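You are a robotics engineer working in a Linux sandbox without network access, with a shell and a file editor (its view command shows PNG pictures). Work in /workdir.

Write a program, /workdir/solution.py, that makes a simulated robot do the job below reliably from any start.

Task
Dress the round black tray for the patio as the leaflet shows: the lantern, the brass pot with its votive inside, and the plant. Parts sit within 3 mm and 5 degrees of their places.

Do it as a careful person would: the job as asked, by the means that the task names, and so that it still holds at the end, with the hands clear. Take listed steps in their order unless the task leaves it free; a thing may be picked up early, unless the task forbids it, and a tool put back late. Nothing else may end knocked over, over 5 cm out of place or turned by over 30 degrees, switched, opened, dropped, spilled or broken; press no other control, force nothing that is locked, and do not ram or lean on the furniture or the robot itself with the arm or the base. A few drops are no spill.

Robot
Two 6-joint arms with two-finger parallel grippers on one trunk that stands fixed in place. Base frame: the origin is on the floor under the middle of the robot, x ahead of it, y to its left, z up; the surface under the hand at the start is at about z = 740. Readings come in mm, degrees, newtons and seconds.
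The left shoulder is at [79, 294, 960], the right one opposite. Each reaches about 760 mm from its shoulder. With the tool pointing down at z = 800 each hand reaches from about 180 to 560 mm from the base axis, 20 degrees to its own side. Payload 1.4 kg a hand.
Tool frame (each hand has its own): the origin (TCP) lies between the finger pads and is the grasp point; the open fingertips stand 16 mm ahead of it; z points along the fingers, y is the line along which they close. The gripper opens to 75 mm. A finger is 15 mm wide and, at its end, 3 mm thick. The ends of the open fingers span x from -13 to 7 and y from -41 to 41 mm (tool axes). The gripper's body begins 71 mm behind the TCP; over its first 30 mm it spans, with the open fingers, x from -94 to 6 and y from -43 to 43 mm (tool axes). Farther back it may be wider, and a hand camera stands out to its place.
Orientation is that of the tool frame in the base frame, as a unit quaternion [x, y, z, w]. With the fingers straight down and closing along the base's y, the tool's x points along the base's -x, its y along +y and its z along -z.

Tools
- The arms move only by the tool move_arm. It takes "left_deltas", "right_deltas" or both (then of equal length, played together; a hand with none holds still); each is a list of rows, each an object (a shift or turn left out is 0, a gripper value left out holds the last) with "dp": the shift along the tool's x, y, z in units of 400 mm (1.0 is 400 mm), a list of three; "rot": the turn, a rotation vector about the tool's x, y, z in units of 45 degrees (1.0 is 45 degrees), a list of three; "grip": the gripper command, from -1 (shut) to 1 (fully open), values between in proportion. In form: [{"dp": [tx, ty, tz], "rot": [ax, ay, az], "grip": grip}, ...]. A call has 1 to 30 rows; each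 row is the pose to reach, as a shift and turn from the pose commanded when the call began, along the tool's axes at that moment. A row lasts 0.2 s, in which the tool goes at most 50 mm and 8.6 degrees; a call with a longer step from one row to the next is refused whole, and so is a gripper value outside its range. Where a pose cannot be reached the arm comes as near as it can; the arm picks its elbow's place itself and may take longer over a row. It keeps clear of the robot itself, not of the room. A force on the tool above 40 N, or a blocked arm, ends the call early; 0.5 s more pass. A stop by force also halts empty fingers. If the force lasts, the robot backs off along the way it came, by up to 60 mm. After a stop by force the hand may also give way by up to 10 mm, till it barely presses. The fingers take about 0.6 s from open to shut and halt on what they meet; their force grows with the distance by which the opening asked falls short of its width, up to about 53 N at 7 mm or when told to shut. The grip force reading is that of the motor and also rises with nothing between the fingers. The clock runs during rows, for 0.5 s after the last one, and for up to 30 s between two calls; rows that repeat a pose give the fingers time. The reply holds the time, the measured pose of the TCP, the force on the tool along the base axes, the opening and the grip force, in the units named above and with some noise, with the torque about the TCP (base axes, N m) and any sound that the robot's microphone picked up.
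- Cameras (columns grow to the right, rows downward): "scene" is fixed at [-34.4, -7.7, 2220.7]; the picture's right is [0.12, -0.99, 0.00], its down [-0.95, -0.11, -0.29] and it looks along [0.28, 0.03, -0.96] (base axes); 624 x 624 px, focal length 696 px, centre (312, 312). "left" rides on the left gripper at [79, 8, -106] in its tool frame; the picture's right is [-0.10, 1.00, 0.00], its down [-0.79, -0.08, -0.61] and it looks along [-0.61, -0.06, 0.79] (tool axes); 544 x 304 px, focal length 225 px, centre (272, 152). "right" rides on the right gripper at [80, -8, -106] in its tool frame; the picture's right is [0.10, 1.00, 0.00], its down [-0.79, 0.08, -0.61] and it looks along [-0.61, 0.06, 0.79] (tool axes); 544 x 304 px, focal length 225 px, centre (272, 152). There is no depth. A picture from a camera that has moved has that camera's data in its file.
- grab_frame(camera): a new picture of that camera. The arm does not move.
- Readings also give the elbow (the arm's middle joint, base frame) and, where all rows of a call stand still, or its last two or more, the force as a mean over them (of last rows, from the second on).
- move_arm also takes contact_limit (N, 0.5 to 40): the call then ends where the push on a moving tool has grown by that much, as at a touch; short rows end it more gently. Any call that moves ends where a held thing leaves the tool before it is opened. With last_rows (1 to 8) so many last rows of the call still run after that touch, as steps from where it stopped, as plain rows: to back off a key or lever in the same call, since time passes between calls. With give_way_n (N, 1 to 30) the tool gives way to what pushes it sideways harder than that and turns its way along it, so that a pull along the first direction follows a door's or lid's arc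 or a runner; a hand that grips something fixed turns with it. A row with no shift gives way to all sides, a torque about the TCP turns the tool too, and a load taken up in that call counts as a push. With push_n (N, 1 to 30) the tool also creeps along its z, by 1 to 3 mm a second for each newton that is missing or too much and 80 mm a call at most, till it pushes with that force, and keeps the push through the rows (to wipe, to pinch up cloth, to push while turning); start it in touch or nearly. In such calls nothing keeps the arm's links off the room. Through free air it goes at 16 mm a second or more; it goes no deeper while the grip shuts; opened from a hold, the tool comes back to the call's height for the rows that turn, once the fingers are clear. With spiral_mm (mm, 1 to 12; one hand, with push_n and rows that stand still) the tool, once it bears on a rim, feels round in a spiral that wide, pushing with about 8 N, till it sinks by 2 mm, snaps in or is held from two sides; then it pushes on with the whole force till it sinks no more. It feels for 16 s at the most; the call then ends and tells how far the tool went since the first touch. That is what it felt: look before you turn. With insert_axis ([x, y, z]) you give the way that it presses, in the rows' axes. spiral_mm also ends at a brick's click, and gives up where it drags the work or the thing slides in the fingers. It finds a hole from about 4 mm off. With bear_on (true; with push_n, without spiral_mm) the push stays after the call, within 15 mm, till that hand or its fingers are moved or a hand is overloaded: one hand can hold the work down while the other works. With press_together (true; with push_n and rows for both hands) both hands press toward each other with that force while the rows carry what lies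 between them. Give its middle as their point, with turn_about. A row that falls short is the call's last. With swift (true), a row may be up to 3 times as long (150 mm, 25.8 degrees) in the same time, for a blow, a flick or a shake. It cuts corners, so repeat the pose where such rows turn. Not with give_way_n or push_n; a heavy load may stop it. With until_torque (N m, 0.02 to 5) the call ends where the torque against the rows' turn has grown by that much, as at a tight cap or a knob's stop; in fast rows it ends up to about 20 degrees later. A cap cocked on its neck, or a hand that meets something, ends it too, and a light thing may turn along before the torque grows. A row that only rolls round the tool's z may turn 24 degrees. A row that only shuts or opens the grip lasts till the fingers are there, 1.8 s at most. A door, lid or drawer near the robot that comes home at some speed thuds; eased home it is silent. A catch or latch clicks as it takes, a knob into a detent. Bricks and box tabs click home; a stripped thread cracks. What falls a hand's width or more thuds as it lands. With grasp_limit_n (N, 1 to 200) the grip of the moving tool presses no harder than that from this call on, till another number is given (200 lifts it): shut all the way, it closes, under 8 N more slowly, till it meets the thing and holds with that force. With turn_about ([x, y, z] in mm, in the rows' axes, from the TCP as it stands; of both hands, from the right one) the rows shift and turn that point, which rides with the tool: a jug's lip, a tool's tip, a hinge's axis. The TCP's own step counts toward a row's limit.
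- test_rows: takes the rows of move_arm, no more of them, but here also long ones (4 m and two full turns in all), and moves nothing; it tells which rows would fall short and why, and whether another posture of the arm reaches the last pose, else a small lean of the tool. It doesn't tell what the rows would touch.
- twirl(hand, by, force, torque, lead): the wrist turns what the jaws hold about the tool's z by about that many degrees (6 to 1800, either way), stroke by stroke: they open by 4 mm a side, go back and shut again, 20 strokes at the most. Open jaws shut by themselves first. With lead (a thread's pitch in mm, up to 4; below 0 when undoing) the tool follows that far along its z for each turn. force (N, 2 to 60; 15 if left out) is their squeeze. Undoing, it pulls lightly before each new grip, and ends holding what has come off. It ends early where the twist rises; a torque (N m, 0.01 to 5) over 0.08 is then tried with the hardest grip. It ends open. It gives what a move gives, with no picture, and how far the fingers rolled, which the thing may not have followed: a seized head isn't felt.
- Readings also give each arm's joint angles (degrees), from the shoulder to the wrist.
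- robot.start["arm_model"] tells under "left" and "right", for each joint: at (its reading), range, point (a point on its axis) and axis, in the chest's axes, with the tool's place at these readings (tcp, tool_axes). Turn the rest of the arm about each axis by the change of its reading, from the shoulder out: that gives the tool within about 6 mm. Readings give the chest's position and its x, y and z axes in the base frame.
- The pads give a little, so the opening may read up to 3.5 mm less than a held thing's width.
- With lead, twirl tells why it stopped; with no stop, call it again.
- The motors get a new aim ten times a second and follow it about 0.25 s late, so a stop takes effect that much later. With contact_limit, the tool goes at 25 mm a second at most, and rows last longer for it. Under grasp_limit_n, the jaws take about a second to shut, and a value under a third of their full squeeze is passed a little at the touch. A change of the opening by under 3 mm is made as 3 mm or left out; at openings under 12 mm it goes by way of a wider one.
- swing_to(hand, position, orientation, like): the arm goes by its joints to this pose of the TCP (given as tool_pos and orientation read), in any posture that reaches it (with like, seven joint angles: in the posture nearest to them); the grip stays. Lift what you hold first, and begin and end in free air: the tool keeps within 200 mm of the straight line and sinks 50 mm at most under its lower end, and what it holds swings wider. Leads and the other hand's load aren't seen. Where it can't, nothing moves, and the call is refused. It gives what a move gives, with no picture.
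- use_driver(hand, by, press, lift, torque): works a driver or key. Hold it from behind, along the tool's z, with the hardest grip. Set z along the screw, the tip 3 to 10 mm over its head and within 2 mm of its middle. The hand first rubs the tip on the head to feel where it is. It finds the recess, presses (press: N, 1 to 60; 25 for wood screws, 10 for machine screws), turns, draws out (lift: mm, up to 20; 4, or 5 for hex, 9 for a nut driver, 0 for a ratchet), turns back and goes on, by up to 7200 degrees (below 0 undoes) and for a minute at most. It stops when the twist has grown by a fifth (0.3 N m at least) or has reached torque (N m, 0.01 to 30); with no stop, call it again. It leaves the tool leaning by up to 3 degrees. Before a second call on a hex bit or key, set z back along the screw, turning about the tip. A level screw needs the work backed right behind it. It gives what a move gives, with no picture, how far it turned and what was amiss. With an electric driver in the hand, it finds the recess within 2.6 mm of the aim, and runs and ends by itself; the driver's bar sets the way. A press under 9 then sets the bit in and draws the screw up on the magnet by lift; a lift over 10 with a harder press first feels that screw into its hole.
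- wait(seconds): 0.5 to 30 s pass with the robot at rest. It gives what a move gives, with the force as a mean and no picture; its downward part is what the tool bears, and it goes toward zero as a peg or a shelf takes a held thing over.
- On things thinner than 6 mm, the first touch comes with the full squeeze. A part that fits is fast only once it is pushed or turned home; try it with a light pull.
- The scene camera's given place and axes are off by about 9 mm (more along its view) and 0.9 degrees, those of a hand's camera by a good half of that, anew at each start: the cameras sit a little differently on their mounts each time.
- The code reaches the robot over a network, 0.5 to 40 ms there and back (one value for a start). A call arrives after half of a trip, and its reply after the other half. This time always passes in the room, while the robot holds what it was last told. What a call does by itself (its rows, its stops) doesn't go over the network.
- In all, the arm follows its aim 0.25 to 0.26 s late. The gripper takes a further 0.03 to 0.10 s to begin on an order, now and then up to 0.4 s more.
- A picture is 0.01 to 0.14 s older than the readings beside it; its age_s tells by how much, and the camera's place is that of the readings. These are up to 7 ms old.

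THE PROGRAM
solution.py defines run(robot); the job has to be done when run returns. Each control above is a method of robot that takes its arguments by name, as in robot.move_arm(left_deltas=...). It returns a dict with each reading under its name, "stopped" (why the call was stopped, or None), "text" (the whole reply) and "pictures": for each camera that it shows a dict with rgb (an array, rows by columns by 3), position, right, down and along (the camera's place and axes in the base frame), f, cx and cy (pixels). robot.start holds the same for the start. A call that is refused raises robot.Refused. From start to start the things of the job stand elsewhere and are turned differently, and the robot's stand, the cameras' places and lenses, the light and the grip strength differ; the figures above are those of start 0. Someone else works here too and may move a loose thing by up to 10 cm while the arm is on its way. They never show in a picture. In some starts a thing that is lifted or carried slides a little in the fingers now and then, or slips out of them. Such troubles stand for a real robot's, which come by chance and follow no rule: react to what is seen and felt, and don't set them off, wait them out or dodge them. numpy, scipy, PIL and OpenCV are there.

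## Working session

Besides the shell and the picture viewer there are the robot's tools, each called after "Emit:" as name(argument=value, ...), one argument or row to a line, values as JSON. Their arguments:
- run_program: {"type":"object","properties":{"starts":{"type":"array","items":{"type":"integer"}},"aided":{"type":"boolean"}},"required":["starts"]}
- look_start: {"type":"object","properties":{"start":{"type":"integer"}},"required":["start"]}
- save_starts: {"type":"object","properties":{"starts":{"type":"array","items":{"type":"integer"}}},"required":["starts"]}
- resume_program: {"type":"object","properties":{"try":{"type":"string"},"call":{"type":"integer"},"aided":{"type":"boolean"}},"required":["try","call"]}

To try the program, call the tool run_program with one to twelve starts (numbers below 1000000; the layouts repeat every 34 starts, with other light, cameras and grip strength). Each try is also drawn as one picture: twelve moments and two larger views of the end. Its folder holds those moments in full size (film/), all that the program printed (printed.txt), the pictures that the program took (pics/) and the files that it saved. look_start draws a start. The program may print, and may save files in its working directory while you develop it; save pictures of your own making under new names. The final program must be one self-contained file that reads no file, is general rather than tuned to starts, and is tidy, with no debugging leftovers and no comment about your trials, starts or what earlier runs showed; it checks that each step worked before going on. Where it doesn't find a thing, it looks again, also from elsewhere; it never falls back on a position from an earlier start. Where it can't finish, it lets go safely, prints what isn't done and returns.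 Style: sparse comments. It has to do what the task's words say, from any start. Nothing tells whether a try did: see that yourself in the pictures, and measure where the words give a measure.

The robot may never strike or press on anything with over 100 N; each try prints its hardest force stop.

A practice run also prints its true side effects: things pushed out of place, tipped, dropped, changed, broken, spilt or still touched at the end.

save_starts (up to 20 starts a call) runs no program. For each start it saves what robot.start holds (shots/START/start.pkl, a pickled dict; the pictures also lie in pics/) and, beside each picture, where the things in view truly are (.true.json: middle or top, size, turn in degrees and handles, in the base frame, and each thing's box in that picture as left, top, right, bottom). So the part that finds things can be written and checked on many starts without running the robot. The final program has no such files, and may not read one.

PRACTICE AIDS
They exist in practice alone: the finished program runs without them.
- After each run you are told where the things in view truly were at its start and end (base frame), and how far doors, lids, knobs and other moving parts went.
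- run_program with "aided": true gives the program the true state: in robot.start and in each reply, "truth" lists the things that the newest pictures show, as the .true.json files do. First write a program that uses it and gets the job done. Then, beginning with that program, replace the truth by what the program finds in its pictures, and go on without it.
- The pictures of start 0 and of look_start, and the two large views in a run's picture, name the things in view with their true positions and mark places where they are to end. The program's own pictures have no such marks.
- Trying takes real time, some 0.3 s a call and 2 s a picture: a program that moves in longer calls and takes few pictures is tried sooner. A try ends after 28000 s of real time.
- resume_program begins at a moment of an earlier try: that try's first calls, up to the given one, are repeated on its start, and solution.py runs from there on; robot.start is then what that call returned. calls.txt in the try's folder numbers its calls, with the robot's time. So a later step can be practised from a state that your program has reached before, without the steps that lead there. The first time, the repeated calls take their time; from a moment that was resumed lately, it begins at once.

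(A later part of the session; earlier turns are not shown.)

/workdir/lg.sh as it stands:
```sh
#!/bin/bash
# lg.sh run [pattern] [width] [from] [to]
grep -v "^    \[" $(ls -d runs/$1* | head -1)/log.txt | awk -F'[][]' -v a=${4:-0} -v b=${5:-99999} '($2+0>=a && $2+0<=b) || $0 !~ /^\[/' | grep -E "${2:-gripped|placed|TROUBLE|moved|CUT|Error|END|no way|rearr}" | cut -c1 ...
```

View /workdir/tmp/sheet.png

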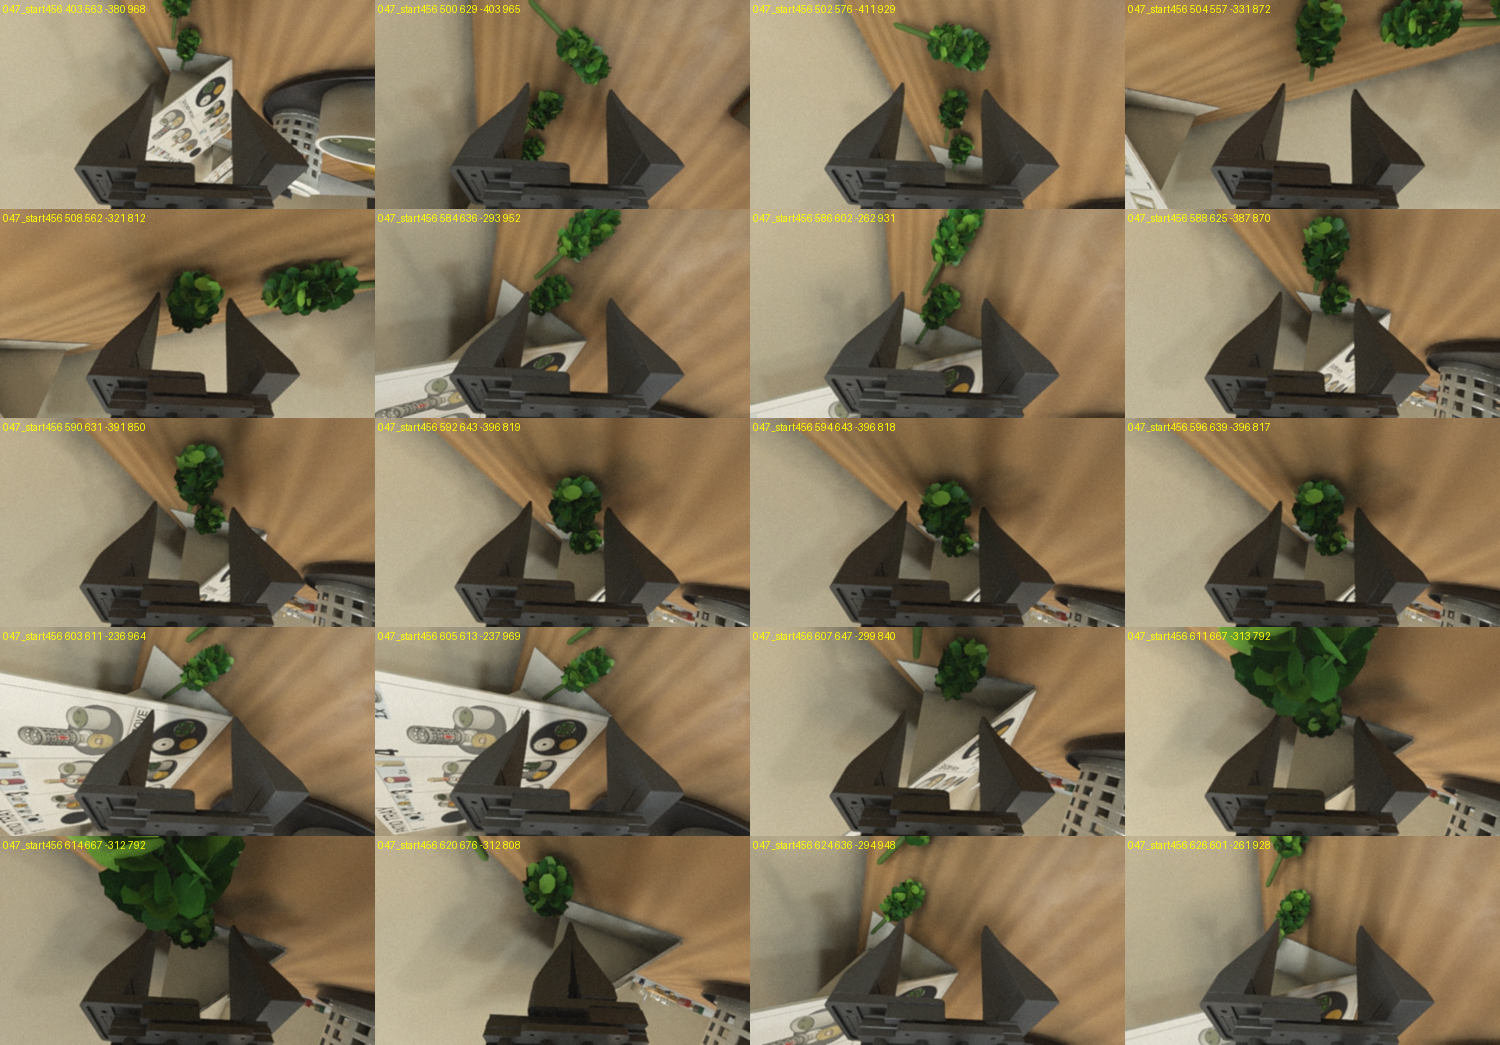

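```bash
cd /workdir; python build.py dev; sed -n 20,275p src/g_hands.py
```

```text
    """
    grasps = []
    for pitch, side in itertools.product(np.array([-35, -25, -15, 0, 8, 16, 24, 32, 40, 48]) * RAD, (1, -1) if wall else (0,)):
        T = spin(Y, np.pi - pitch)
        pad = carry(T, subdivide(FINGER[:7] * [1, 0, 1], 1))
        lift = tips - pad[:, Z].min()
        inside = pad[pad[:, Z] + lift < top, X]
        middle = (inside.min() + inside.max()) / 2 + .37 * (top - tips) * max(pitch, 0) if wall else carry(T, np.array([[-1., 0, 7]]))[0, X]
        grasps.append((shift(-middle, side * wall, lift) @ T, ((pitch - 13 * RAD) / (30 * RAD)) ** 2 + blind * (pitch > 36 * RAD)))
    return Hold(grasps, width, top - tips, newtons)


def slanted(height, slant, deep=6):
    """A grasp across the axis, with the fingers at this angle to it."""
    return shift(z=height) @ spin(Y, np.pi - slant * RAD) @ shift(1, 0, -deep)


def lying_hold(height, width, newtons):
    slants = 42, 48, 54, 62, 75, 90, 110, 126, 135
    return Hold([(slanted(height, side * slant, 7), 0) for slant in slants for side in (1, -1)], width, 30, newtons, spare=22)


HOLDS = {'planter': upright_hold(53.7, 5.2, 80.5, 97, 200), 'pot': upright_hold(50.5, 4, 38, 61.5, 200),
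         'sleeve': upright_hold(51.1, 5.8, 124, 149.5, 200, 6), 'lantern base': upright_hold(0, 56.4, 10.5, 27.5, 35),
         'votive': upright_hold(0, 40, 21, 43.5, 20), 'candle': upright_hold(0, 46, 52, 90, 25),
         'pot lid': upright_hold(0, 16, 29, 44.5, 35), 'lantern lid': upright_hold(0, 22, 27.5, 42.5, 35),
         'sprig': Hold([(slanted(70 + slant / 3, slant), (slant - 48) / 16) for slant in (48, 55, 62, 69, 76)], 37, 34, 8, 27, 27)}
BY_LEAVES = Hold([(slanted(height + 6 * (slant < 50), side * slant), abs(slant - 90) / 40 + abs(height - 100) / 4)
                  for height in (100, 112) for slant in (90, 70, 110, 56, 130, 48, 42, 37, 141) for side in (1, -1)], 37, 34, 8, 27, 27)
BY_STEM = Hold([(slanted(max(height - less, 9), side * slant, 8), 1 + abs(slant - 90) / 40 + less / 15) for less in (0, 18, 37)
                for height, slant in ((32, 90), (42, 108), (22, 72), (46, 122), (14, 55), (46, 134), (12, 45), (46, 145), (10, 36), (46, 157))
                if less < height for side in (1, -1)], 7, 16, 15, 2, 22)
ASKEW = Hold([(slanted(height, side * slant, deep) @ spin(Z, skew * RAD), dislike + abs(skew) / 6)
              for skew in (0, 12, -12, 24, -24, 42, -42) for height, deep, dislike in ((106, 8, 3), (102, 14, 4.5), (110, 15, 8), (118, 8, 15))
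              for slant in (36, 42, 48, 55, 64, 78) for side in (1, -1)], 37, 30, 8, 22, 33)
TURNING = {'sprig': (BY_LEAVES, BY_STEM, ASKEW), 'votive': [lying_hold(24, 40, 20)], 'candle': [lying_hold(50, 46, 25)]}


class Seat:
    """Where a part belongs: on its host, so far down inside a rim, and to be brought in from so high.

    root: the seat on the tray that it stands over.
    """

    def __init__(self, host, offset, depth=0., clear=0., root=None, leeway=1.):
        self.host, self.offset, self.depth, self.hover = host, np.array(offset), depth, max(clear + 14, depth + 32)
        self.root, self.leeway = root or self, leeway + .3 * bool(depth)

    def spot(self):
        return self.host.spot() + (self.host.pose()[:3, :3] @ self.offset if self.host.name == 'planter' else self.offset)

    def target(self):
        """The spot to aim at: within its play, toward where the plan has it."""
        off = (self.root.spot() - self.spot()) * [1, 1, 0]
        return self.spot() + off / max(1.4, norm(off))

    def holds(self, sprig):
        return sprig.T is not None and norm(sprig.spot() - self.spot()) < 6 and sprig.tilt() < 10 * RAD

    def miss(self, thing):
        """How far a thing is beside and above its seat."""
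        off = thing.spot() - self.spot()
        dbg('over', thing.name, off, thing.tilt() / RAD)
        return norm(off[:2]), off[Z]


class Hands(Planner):
    """Picking parts up and setting them down."""

    def __init__(self, robot):
        super().__init__(robot)
        self.seats, self.placed, self.failed_grasps = {}, {}, []

    def vanished(self):
        """The loose parts that have shown not to be where they were."""
        return [part for part in map(self.parts.get, self.seats) if part.missed and not part.holder and part not in self.placed]

    def go(self, arm, goal, opening=None, level=TABLE):
        """While a part may stand anywhere, moves pass above its height."""
        hang = arm.tool()[Z, 3] - arm.held.spot()[Z] if arm.held else 16
        super().go(arm, goal, opening, max([level] + [TABLE + part.shape.height + hang + 20 for part in self.vanished()]))

    def stack(self, seat):
        """The parts that have been placed over the same spot of the tray, from the bottom up."""
        return [thing for thing, its in self.placed.items() if its.root is seat.root]

    def sighted(self, view, thing, least=.5):
        fit = view.fits.get(thing)
        if thing in self.sprigs and (not fit or fit.count < 28):
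            return self.leafy(view, thing)
        return bool(fit and fit.likeness > least)

    @staticmethod
    def backed(tools, way, up=UP):
        """Tool poses drawn back this far, as near to a direction as the plane of the fingers allows."""
        across = tools[..., :3, 1]
        return pose(tools[..., :3, :3], tools[..., :3, 3] + way * unit(up - across * (across @ up)[..., None]))

    @staticmethod
    def way_in(thing):
        """The direction that the fingers come from: along the axis of a thing that is held by its wall."""
        return UP if thing.name in TURNING else thing.pose()[:3, 2]

    def headroom(self, thing):
        """How far a part has to rise to come out of its seat, if it is in there."""
        seat = self.seats.get(thing.name)
        if not (seat and seat.depth and seat.host.T is not None):
            return 0
        off = thing.spot() - seat.spot()
        return np.clip(seat.hover - off[Z], 0, seat.hover) if norm(off[:2]) < 30 else 0

    def stand_cost(self, arm, tools, rise, opening, thing, up=UP, extra=0., limit=None):
        """How awkward it is to come down to each of these tool poses. After setbacks, chance has a say.

        With a limit, only the best pose is sought, and only if it costs less than that.
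        """
        q = arm.solve(self.backed(tools, np.array([0, rise / 2, rise])[:, None, None], up))
        least = np.where(within(q, 2 * RAD).all(0) & (tools[:, Z, Z] < .1), self.strain(q[0]) + .7 * self.strain(q[2]), np.inf)
        least += extra + .7 * min(self.setbacks, 3) * (self.random.random(len(least)) + self.random.random())
        order, cost = np.argsort(least)[:np.isfinite(least).sum()], np.full(len(least), np.inf)
        order = order[(carry(tools[order], hand_dots(opening))[..., Z] - HAND_RADII).min(1) > TABLE]
        for k in np.split(order, range(40, len(order), 40)) if len(order) else ():
            if limit is not None and least[k[0]] + .2 > min(limit, cost.min()):
                break
            room = self.clearance(arm, q[:, k], opening, [thing], TABLE, True).min(0)
            cost[k] = least[k] + np.where(room > 1.5, np.maximum(1 - room / 20, 0) ** 2 * 5, np.inf)
        return cost

    def take_cost(self, arm, thing, hold, grasp, limit=None):
        """How awkward a grasp is from each side, counting also what would hide the thing from the camera, and past failures."""
        tools, rise = thing.pose() @ AROUND @ grasp, max(hold.depth + 25, self.headroom(thing))
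        sight = carry(tools, np.outer([.25, .4, .55, .7, .85], arm.lens()[:3, 3]))
        hidden = np.min([shape.distance(carry(inverse(T), sight)) for shape, T in self.bodies([thing])], (0, 2)) < 3
        failures = sum((norm((tools - T)[:, :3, 3], axis=1) < 25) & (norm((tools - T)[:, :3, :3], axis=(1, 2)) < .45) for T in self.failed_grasps)
        return self.stand_cost(arm, tools, rise, hold.opening, thing, self.way_in(thing), 4. * hidden + 3. * failures, limit)

    def seat_cost(self, arm, thing, seat, grasp):
        hold = HOLDS[thing.name]
        tools = shift(*seat.spot()) @ AROUND @ grasp
        unsteady = 3 * np.nan_to_num(np.maximum(1 - (arm.solve(tools)[:, 2] - STRETCHED) / (35 * RAD), 0)) ** 2
        return tools, self.stand_cost(arm, tools, max(seat.hover, hold.depth + 12), hold.width + 10, thing, extra=unsteady)

    def choose(self, thing, seat, arms):
        """The cost, arm and grasp of the best way to take a thing that also suits its seat, if it has one."""
        hold, options = HOLDS[thing.name], [(np.inf, None, None)]
        for arm, (grasp, dislike) in itertools.product(arms, hold.grasps):
            cost = self.take_cost(arm, thing, hold, grasp) + dislike
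            if seat and np.isfinite(cost).any():
                leaving = self.seat_cost(arm, thing, seat, grasp)[1]
                cost += 1.5 * (np.tile(leaving.reshape(4, -1).min(0), 4) if thing is self.planter else leaving.min())
            options.append((cost.min(), arm, AROUND[cost.argmin()] @ grasp))
        cost, arm, grasp = min(options, key=lambda option: option[0])
        dbg('choose', thing.name, arm and arm.name, cost, 'pitch', arm and np.arccos(-grasp[2, 2]) / RAD)
        return cost, arm, grasp

    def way_out(self, arm):
        """The shift that takes the gripped thing off its place: straight up, unless something hangs over it."""
        if arm.held not in self.sprigs or arm.held.tilt() < 45 * RAD:
            return UP * (45 if arm.held in self.sprigs else max(self.headroom(arm.held), 24))
        ways = np.vstack([[0, 0, 30], circle(75, 8, np.arange(0, 360, 20) * RAD)])
        q = np.nan_to_num([arm.solve(shift(*share * ways.T) @ arm.tool()) for share in (.2, .4, .6, .8, 1)])
        room = np.where(within(q).all(0), self.clearance(arm, q, floor=TABLE - 30), -99)
        return ways[0 if room[-1, 0] > min(8, room[0, 0] + 5) else np.argmax(np.minimum(room, 25).mean(0) + room.min(0))]

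    def take(self, arm, thing, hold, grasp):
        """Grips a thing and lifts it, making sure at each stage that it is still there."""
        start, up = thing.pose(), self.way_in(thing)
        socketed = thing in self.sprigs and thing.tilt() < 8 * RAD

        def goal():
            return (upright(thing.pose()) if socketed else thing.pose()) @ grasp

        def mind_others():
            for other in self.vanished():
                if other is not thing and self.setbacks < 5:
                    raise Trouble(f'the {other.name} is not where it was')

        def confirm(least):
            if not self.sighted(self.look(arm, thing), thing, least - .03 * self.setbacks) or norm(thing.spot() - start[:3, 3]) > 20:
                thing.missed += 1
                raise Trouble(f'the {thing.name} is not where it was')
            mind_others()

        mind_others()
        self.failed_grasps.append(goal())
        self.park(self.other(arm))
        self.go(arm, arm.solve(self.backed(goal(), hold.depth + 25, up)), hold.opening)
        arm.hold = hold
        for way in (hold.depth + 4, 0):
            confirm(.45)
            arm.glide(self.backed(goal(), way, up), 3.)
        thing.shaded = True
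        for allowed in (1.5, 2.5, 3.5, 5) if socketed else (4, 5, 6, 7 + self.setbacks):
            confirm(.35)
            dbg('at grasp', gap(arm.tool(), goal()) / sigmas(1, 1))
            if norm(gap(arm.tool(), goal())[:3]) < allowed:
                break
            arm.glide(goal(), touching=True)
        else:
            raise Trouble(f'the fingers are not around the {thing.name}')
        arm.grip(0, hold.newtons)
        dbg('gripped', thing.name, arm.width)
        tool = arm.tool()
        skew = np.cross(tool[:3, 1], thing.T[:3, 2]) * (tool[:3, 1] @ thing.T[:3, 2]) * (hold is ASKEW or socketed)
        thing.nudge(lever((thing.spot() - tool[:3, 3]) * (not socketed)) @ np.r_[0, 0, 0, skew])
        thing.loosen((2, 2, .7), np.array([1.5, 1.5, 3]) + abs(skew) / RAD / 3, tool[:3, 3])
        for below in self.stack(self.seats[thing.name]) if self.headroom(thing) else ():
            below.loosen((1.5, 1.5, 0))
        self.look(arm, thing)
        if not arm.grips():
            raise Trouble(f'the {thing.name} is not in the fingers')
        thing.hand_to(arm)
        arm.glide(shift(*self.way_out(arm)) @ arm.tool(), 3., touching=True)
        self.check_load(arm, .6, 2)
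        self.failed_grasps.pop()
        dbg('lifted', thing.name, arm.width, gap(thing.T, inverse(grasp)) / sigmas(1, 1))

    def check_load(self, arm, mm, degrees, *others, eye=None):
        """Looks how the held thing lies in the fingers now."""
        thing = arm.held
        thing.loosen((mm, mm, mm + .5), degrees)
        self.look(eye or arm, *others, thing)
        if not arm.grips() or thing.missed > 1:
            raise Trouble(f'the {thing.name} has slipped')
        for other in others:
            if other.missed > 1:
                raise Trouble(f'the {other.name} is not where it was')

    def aim(self, arm, tool, spot):
        """The tool pose near this one in which the held thing stands upright on a spot."""
        R = upright(tool @ arm.held.T)[:3, :3]
        if arm.held is self.planter:
            R = turn([0, 0, -wrap(np.arctan2(R[1, 0], R[0, 0]), np.pi / 2)]) @ R
        return pose(R, spot) @ inverse(arm.held.T)

    def approaches(self, arm, seat):
        """Tool poses for setting the held thing down, the best first."""
        tools, cost = self.seat_cost(arm, arm.held, seat, inverse(arm.held.T))
        cost += .1 * np.nan_to_num(abs(arm.solve(tools) - arm.q)[:, 5])
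        if arm.held is self.planter and seat.leeway < 5:
            cost[np.arange(len(cost)) % 9 > 0] = np.inf
        if not np.isfinite(cost).any():
            raise Trouble(f'the {arm.held.name} cannot be brought to its place')
        return tools[np.argsort(cost)[:np.isfinite(cost).sum()]]

    def second_opinion(self, arm, seat, bearings=(None,)):
        """Has the other hand look at the held part from the side. False if it finds no place to look from."""
        thing, watcher, seen = arm.held, self.other(arm), False
        for bearing in bearings:
            try:
                self.view_from(watcher, thing.spot() + [0, 0, 5], 190 + thing.shape.height / 2, 55,
                               bearing=bearing, row=80, through=[thing, *self.stack(seat)])
            except Trouble:
                continue
            self.check_load(arm, 1.5 * (not seen), 2 * (not seen), seat.host, eye=watcher)
            seat.miss(thing)  # dbg
```

Emit:
run_program(
  starts=[456,422,454,457],
  aided=true,
)

```text
start 456: the program ran to its end; ended at 1309 s after 713 calls; force stops 0; side effects: none; picture: runs/048_start456/film.png
truly, at the start (base frame, mm): round tray middle [414.0, 1.0, 750.0], turned -2.0 degrees; lantern base middle [285.0, 253.0, 754.0], turned -88.0 degrees; battery candle middle [407.0, 310.0, 785.0], turned 27.0 degrees; lattice sleeve middle [619.0, 394.0, 815.0], turned -24.0 degrees; lantern lid middle [255.0, 411.0, 761.0], turned -89.0 degrees; brass pot middle [310.0, -253.0, 771.0], turned -82.0 degrees; scented votive middle [453.0, 223.0, 762.0], turned 149.0 degrees; pot lid middle [293.0, -404.0, 762.0], turned -95.0 degrees; round planter middle [463.0, -254.0, 789.0], turned -96.0 degrees; boxwood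 sprig middle [356.0, -513.0, 762.0], turned 91.0 degrees; boxwood sprig middle [703.0, -391.0, 763.0], turned 59.0 degrees; boxwood sprig middle [749.0, -158.0, 763.0], turned 152.0 degrees; boxwood sprig middle [733.0, -255.0, 762.0], turned -29.0 degrees; face panel middle [330.0, -670.0, 756.0], turned -90.0 degrees; panel rest middle [330.0, -670.0, 746.0], turned -90.0 degrees; sprig block middle [431.0, -399.0, 760.0], turned -96.0 degrees
truly, at the end (base frame, mm): round tray middle [414.0, 1.0, 750.0], turned -2.0 degrees; lantern base middle [484.0, 50.0, 759.0], turned -78.0 degrees; lattice sleeve middle [483.0, 50.0, 827.0], turned -58.0 degrees; lantern lid middle [482.0, 50.0, 916.0], turned -179.0 degrees; brass pot middle [337.0, 37.0, 776.0], turned -36.0 degrees; pot lid middle [338.0, 36.0, 822.0], turned -15.0 degrees; round planter middle [423.0, -83.0, 794.0], turned -89.0 degrees; boxwood sprig middle [447.0, -57.0, 858.0], turned 145.0 degrees; boxwood sprig middle [449.0, -109.0, 858.0], turned -35.0 degrees; boxwood sprig middle [400.0, -106.0, 858.0], turned 165.0 degrees; boxwood sprig middle [400.0, -57.0, 858.0], turned 28.0 degrees; face panel middle [330.0, -670.0, 756.0], turned -90.0 degrees; panel rest middle [330.0, -670.0, 746.0], turned -90.0 degrees; time plate middle [370.0, 645.0, 758.0], turned -90.0 degrees; sprig block middle [431.0, -399.0, 760.0], turned -96.0 degrees; day plate middle [435.0, 620.0, 758.0], turned -90.0 degrees
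The tray is dressed.

start 422: the program ran to its end; ended at 1277 s after 721 calls; force stops 0; side effects: none; picture: runs/048_start422/film.png
truly, at the start (base frame, mm): round tray middle [414.0, 1.0, 750.0], turned -2.0 degrees; lantern base middle [285.0, 253.0, 754.0], turned -88.0 degrees; battery candle middle [407.0, 310.0, 785.0], turned 27.0 degrees; lattice sleeve middle [619.0, 394.0, 815.0], turned -24.0 degrees; lantern lid middle [255.0, 411.0, 761.0], turned -89.0 degrees; brass pot middle [310.0, -253.0, 771.0], turned -82.0 degrees; scented votive middle [453.0, 223.0, 762.0], turned 149.0 degrees; pot lid middle [293.0, -404.0, 762.0], turned -95.0 degrees; round planter middle [463.0, -254.0, 789.0], turned -96.0 degrees; boxwood sprig middle [356.0, -513.0, 762.0], turned 91.0 degrees; boxwood sprig middle [703.0, -391.0, 763.0], turned 59.0 degrees; boxwood sprig middle [749.0, -158.0, 763.0], turned 152.0 degrees; boxwood sprig middle [733.0, -255.0, 762.0], turned -29.0 degrees; sprig block middle [431.0, -399.0, 760.0], turned -96.0 degrees
truly, at the end (base frame, mm): round tray middle [414.0, 1.0, 750.0], turned -2.0 degrees; lantern base middle [485.0, 49.0, 759.0], turned -85.0 degrees; lattice sleeve middle [484.0, 49.0, 827.0], turned -72.0 degrees; lantern lid middle [484.0, 49.0, 916.0], turned -179.0 degrees; brass pot middle [337.0, 37.0, 776.0], turned -54.0 degrees; pot lid middle [337.0, 36.0, 822.0], turned -16.0 degrees; round planter middle [422.0, -84.0, 794.0], turned -90.0 degrees; boxwood sprig middle [446.0, -59.0, 858.0], turned 144.0 degrees; boxwood sprig middle [448.0, -106.0, 858.0], turned -36.0 degrees; boxwood sprig middle [399.0, -107.0, 858.0], turned -82.0 degrees; boxwood sprig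 middle [398.0, -60.0, 858.0], turned 55.0 degrees; face panel middle [330.0, -670.0, 756.0], turned -90.0 degrees; panel rest middle [330.0, -670.0, 746.0], turned -90.0 degrees; time plate middle [370.0, 645.0, 758.0], turned -90.0 degrees; sprig block middle [431.0, -399.0, 760.0], turned -96.0 degrees; day plate middle [435.0, 620.0, 758.0], turned -90.0 degrees
The tray is dressed.

start 454: the program ran to its end; ended at 1713 s after 922 calls; force stops 0; side effects: none; picture: runs/048_start454/film.png
truly, at the start (base frame, mm): round tray middle [439.0, 154.0, 750.0], turned -86.0 degrees; lantern base middle [363.0, 412.0, 754.0], turned -98.0 degrees; battery candle middle [638.0, 525.0, 785.0], turned 162.0 degrees; lattice sleeve middle [517.0, 521.0, 815.0], turned 81.0 degrees; lantern lid middle [327.0, 562.0, 761.0], turned -76.0 degrees; brass pot middle [325.0, -109.0, 771.0], turned 111.0 degrees; scented votive middle [553.0, 368.0, 762.0], turned -59.0 degrees; pot lid middle [311.0, -250.0, 762.0], turned 85.0 degrees; round planter middle [491.0, -116.0, 789.0], turned -101.0 degrees; boxwood sprig middle [699.0, -191.0, 762.0], turned -112.0 degrees; boxwood sprig middle [377.0, -375.0, 762.0], turned 69.0 degrees; boxwood sprig middle [423.0, -280.0, 762.0], turned 169.0 degrees; boxwood sprig middle [712.0, -95.0, 762.0], turned -81.0 degrees; face panel middle [380.0, -520.0, 756.0], turned -90.0 degrees; panel rest middle [380.0, -520.0, 746.0], turned -90.0 degrees; sprig block middle [510.0, -260.0, 760.0], turned -90.0 degrees
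truly, at the end (base frame, mm): round tray middle [439.0, 154.0, 750.0], turned -86.0 degrees; lantern base middle [508.0, 202.0, 759.0], turned -128.0 degrees; lattice sleeve middle [508.0, 203.0, 827.0], turned 39.0 degrees; lantern lid middle [509.0, 203.0, 916.0], turned -136.0 degrees; brass pot middle [363.0, 190.0, 776.0], turned 147.0 degrees; pot lid middle [362.0, 191.0, 822.0], turned 114.0 degrees; round planter middle [447.0, 69.0, 794.0], turned -90.0 degrees; boxwood sprig middle [423.0, 94.0, 858.0], turned 93.0 degrees; boxwood sprig middle [473.0, 45.0, 858.0], turned 180.0 degrees; boxwood sprig middle [473.0, 95.0, 858.0], turned 141.0 degrees; boxwood sprig middle [424.0, 46.0, 858.0], turned 126.0 degrees; face panel middle [380.0, -520.0, 756.0], turned -90.0 degrees; panel rest middle [380.0, -520.0, 746.0], turned -90.0 degrees
The tray is dressed.

start 457: the program ran to its end; ended at 1302 s after 731 calls; force stops 0; side effects: none; picture: runs/048_start457/film.png
truly, at the start (base frame, mm): round tray middle [367.0, 38.0, 750.0], turned -93.0 degrees; lantern base middle [241.0, 297.0, 754.0], turned -92.0 degrees; battery candle middle [364.0, 468.0, 785.0], turned -162.0 degrees; lattice sleeve middle [467.0, 365.0, 815.0], turned -177.0 degrees; lantern lid middle [253.0, 464.0, 761.0], turned 8.0 degrees; brass pot middle [261.0, -212.0, 771.0], turned -105.0 degrees; scented votive middle [358.0, 275.0, 762.0], turned -89.0 degrees; pot lid middle [233.0, -349.0, 762.0], turned -2.0 degrees; round planter middle [405.0, -210.0, 789.0], turned -90.0 degrees; boxwood sprig middle [253.0, -466.0, 762.0], turned -132.0 degrees; boxwood sprig middle [639.0, -348.0, 762.0], turned 27.0 degrees; boxwood sprig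 middle [514.0, -265.0, 762.0], turned -36.0 degrees; boxwood sprig middle [414.0, -444.0, 762.0], turned -74.0 degrees; face panel middle [280.0, -620.0, 756.0], turned -90.0 degrees; panel rest middle [280.0, -620.0, 746.0], turned -90.0 degrees; sprig block middle [410.0, -360.0, 760.0], turned -90.0 degrees
truly, at the end (base frame, mm): round tray middle [367.0, 38.0, 750.0], turned -93.0 degrees; lantern base middle [437.0, 86.0, 759.0], turned -72.0 degrees; lattice sleeve middle [437.0, 86.0, 827.0], turned 147.0 degrees; lantern lid middle [436.0, 86.0, 916.0], turned -71.0 degrees; brass pot middle [290.0, 74.0, 776.0], turned -53.0 degrees; pot lid middle [290.0, 74.0, 822.0], turned 117.0 degrees; round planter middle [374.0, -47.0, 794.0], turned -90.0 degrees; boxwood sprig middle [400.0, -71.0, 858.0], turned 144.0 degrees; boxwood sprig middle [350.0, -22.0, 858.0], turned 35.0 degrees; boxwood sprig middle [400.0, -21.0, 858.0], turned 109.0 degrees; boxwood sprig middle [350.0, -71.0, 858.0], turned 143.0 degrees; face panel middle [280.0, -620.0, 756.0], turned -90.0 degrees; panel rest middle [280.0, -620.0, 746.0], turned -90.0 degrees; time plate middle [320.0, 695.0, 758.0], turned -90.0 degrees; day plate middle [385.0, 670.0, 758.0], turned -90.0 degrees; letterbox hatch middle [420.0, -620.0, 753.0], turned -90.0 degrees
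The tray is dressed.
```

```bash
cd /workdir && for n in 456 422; do echo "== $n"; ./lg.sh 048_start$n 'TROUBLE|CUT|at grasp|gripped|lifted|placed sprig|choose sprig|rearr|turn|plan' 170 380 | grep -v -E 'turned|planter|look' | head -50; done; echo == 454; ./lg.sh 048_start454 'TROUBLE|CUT|gripped|placed|UNSTACK' 150
```

```text
== 456
[416] placed sprig
[416] choose sprig None inf pitch None
[416] choose sprig None inf pitch None
[416] choose sprig None inf pitch None
[420] rearrange 2.36 37 False
[426] at grasp [-0.27 -0.56  0.87  0.08  0.1  -0.12]
[429] gripped sprig 35.2
[432] lifted sprig 35.2 [ 3.94 -0.95  1.49  0.17  0.39 -0.16]
[441] choose sprig right 0.95 pitch 48.0
[441] choose sprig None inf pitch None
[441] choose sprig None inf pitch None
[445] choose sprig right 0.95 pitch 48.0
[452] at grasp [-1.21  1.33 -0.26  0.11  0.16 -0.13]
[455] gripped sprig 36.2
[458] lifted sprig 36.2 [ 0.91 -0.27 -1.45  0.32  0.79 -0.33]
[493] placed sprig
[493] choose sprig None inf pitch None
[493] choose sprig None inf pitch None
[497] rearrange 6.89 37 True
[503] at grasp [ 1.17  1.82  0.18  0.04 -0.17  0.15]
[507] gripped sprig 34.5
[510] lifted sprig 34.5 [ 9.27  9.28  1.85 -0.99  0.75  0.86]
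[519] choose sprig right 0.66 pitch 48.0
[519] choose sprig None inf pitch None
[523] choose sprig right 0.68 pitch 48.0
[530] at grasp [-1.69  2.04  2.16 -0.02 -0.04 -0.34]
[533] gripped sprig 35.5
[536] lifted sprig 35.5 [-1.01  0.01 -0.17  0.32  0.93 -0.18]
[575] placed sprig
[575] choose sprig None inf pitch None
[580] rearrange 7.49 37 True
[587] at grasp [ 7.63  1.9   6.7   0.11 -1.62  0.14]
[589] at grasp [ 4.34  0.67  4.4   0.07 -0.86  0.04]
[591] at grasp [ 4.47  0.61  5.31  0.08 -0.87  0.03]
[593] at grasp [ 3.58  0.66  4.44  0.07 -0.8   0.05]
[597] gripped sprig 26.8
[600] lifted sprig 26.8 [25.27  2.57 10.04  4.04  2.77  7.31]
[602] CUT right stopped in row 15 (right hand): the held thing left the tool; the commanded pose is now the measured one []
[602] TROUBLE Trouble('the right arm was stopped')
[619] choose sprig None inf pitch None
[623] rearrange 7.21 37 False
[629] at grasp [-0.35  2.67 -2.08  0.06  0.31  0.46]
[632] gripped sprig 35.2
[635] lifted sprig 35.2 [-2.64 -1.53  0.75  0.12 -0.05  0.5 ]
[645] choose sprig right 4.91 pitch 48.0
[649] choose sprig right 5.2 pitch 48.0
[655] at grasp [ 4.32 -1.8   2.33  0.33 -0.44 -0.35]
[657] at grasp [ 0.24  1.37  0.8  -0.04 -0.79  0.2 ]
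[660] gripped sprig 35.8
[663] lifted sprig 35.8 [ 2.26 -0.   -0.61  0.58  1.19  0.29]
== 422
[399] choose sprig None inf pitch None
[399] choose sprig None inf pitch None
[399] choose sprig None inf pitch None
[399] choose sprig None inf pitch None
[403] rearrange 1.77 7 False
[409] at grasp [-0.03 -0.91 -0.05 -0.29 -0.24  0.25]
[411] gripped sprig 5.1
[414] lifted sprig 5.1 [-0.25  1.11 -0.27 -0.3   0.27  0.13]
[423] choose sprig None inf pitch None
[423] choose sprig None inf pitch None
[423] choose sprig right 0.16 pitch 48.0
[423] choose sprig None inf pitch None
[427] choose sprig right 0.16 pitch 48.0
[433] at grasp [ 1.55  0.43 -0.04 -0.09 -0.35  0.15]
[436] gripped sprig 35.4
[439] lifted sprig 35.4 [ 2.53 -0.04  0.8  -0.03  0.77 -0.22]
[475] placed sprig
[475] choose sprig None inf pitch None
[475] choose sprig None inf pitch None
[475] choose sprig None inf pitch None
[479] rearrange 2.38 37 False
[485] at grasp [ 0.15 -1.38  0.15  0.3  -0.27 -0.2 ]
[488] gripped sprig 35.0
[491] lifted sprig 35.0 [ 3.88 -0.22  0.2   0.4   0.43 -0.36]
[500] choose sprig right 0.94 pitch 48.0
[500] choose sprig None inf pitch None
[500] choose sprig None inf pitch None
[504] choose sprig right 0.94 pitch 48.0
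[511] at grasp [-0.83  0.55 -0.79 -0.1   0.17 -0.08]
[515] gripped sprig 35.7
[518] lifted sprig 35.7 [ 2.78 -0.14 -1.05  0.15  0.9  -0.05]
[553] placed sprig
[553] choose sprig None inf pitch None
[553] choose sprig None inf pitch None
[557] rearrange 7.35 37 True
[563] at grasp [ 1.42 -0.08 -1.06  0.14 -0.18 -0.07]
[566] gripped sprig 34.3
[569] lifted sprig 34.3 [ 5.84  6.92  2.63 -0.66  0.62  0.64]
[578] choose sprig right 0.65 pitch 48.0
[578] choose sprig None inf pitch None
[582] choose sprig right 0.65 pitch 48.0
[589] at grasp [-0.43  0.83 -0.51  0.15  0.13  0.16]
[592] gripped sprig 35.4
[595] lifted sprig 35.4 [ 2.38 -0.04 -1.6   0.03  0.94 -0.01]
[632] placed sprig
[632] choose sprig None inf pitch None
[637] rearrange 7.96 37 True
[644] at grasp [ 1.1   1.9  -1.02  0.23 -0.32  0.12]
[648] gripped sprig 36.7
[651] lifted sprig 36.7 [ 3.47  2.15 -1.55 -0.2   0.5   0.31]
== 454
[60] gripped planter 4.9
[76] placed planter [('planter', np.float64(1.1))]
[88] gripped pot 4.7
[105] placed pot [('pot', np.float64(0.2))]
[115] gripped lantern base 56.5
[131] placed lantern base [('lantern base', np.float64(0.9))]
[141] gripped votive 38.9
[177] placed votive [('pot', np.float64(0.5)), ('votive', np.float64(0.4))]
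[187] gripped candle 45.4
[206] placed candle [('lantern base', np.float64(0.9)), ('candle', np.float64(0.5))]
[216] gripped sleeve 5.9
[244] placed sleeve [('lantern base', np.float64(0.7)), ('candle', np.float64(0.6)), ('sleeve', np.float64(0.3))]
[258] gripped pot lid 16.7
[334] TROUBLE Trouble('the pot lid is not in its place')
[344] gripped pot lid 16.7
[373] placed pot lid [('pot', np.float64(3.7)), ('votive', np.float64(4.6)), ('pot lid', np.float64(3.6))]
[373] UNSTACK pot
[383] gripped pot lid 16.7
[403] gripped votive 39.2
[423] gripped pot 4.9
[444] placed pot [('pot', np.float64(0.8))]
[455] gripped votive 39.1
[457] CUT left stopped in row 5 (left hand): the held thing left the tool; the commanded pose is now the measured one []
[457] TROUBLE Trouble('the left arm was stopped')
[458] TROUBLE in recovery the left arm cannot reach that far
[471] gripped votive 39.1
[473] CUT left stopped in row 10 (left hand): the held thing left the tool; the commanded pose is now the measured one []
[473] TROUBLE Trouble('the left arm was stopped')
[495] gripped votive 39.1
[512] placed votive [('pot', np.float64(1.4)), ('votive', np.float64(1.0))]
[522] gripped pot lid 16.7
[552] placed pot lid [('pot', np.float64(0.7)), ('votive', np.float64(1.0)), ('pot lid', np.float64(0.6))]
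[562] gripped lantern lid 23.0
[579] placed lantern lid [('lantern base', np.float64(0.6)), ('candle', np.float64(0.4)), ('sleeve', np.float64(1.8)), ('lantern lid', np.float64(1.3)
[609] gripped sprig 5.2
[634] gripped sprig 38.5
[672] placed sprig
[685] gripped sprig 5.2
[710] gripped sprig 37.4
[751] placed sprig
[766] gripped sprig 38.3
[792] gripped sprig 37.3
[830] placed sprig
[846] gripped sprig 38.3
[872] gripped sprig 35.8
[884] CUT left None ['left hand out of reach, approached as far as the arm can']
[912] placed sprig
```

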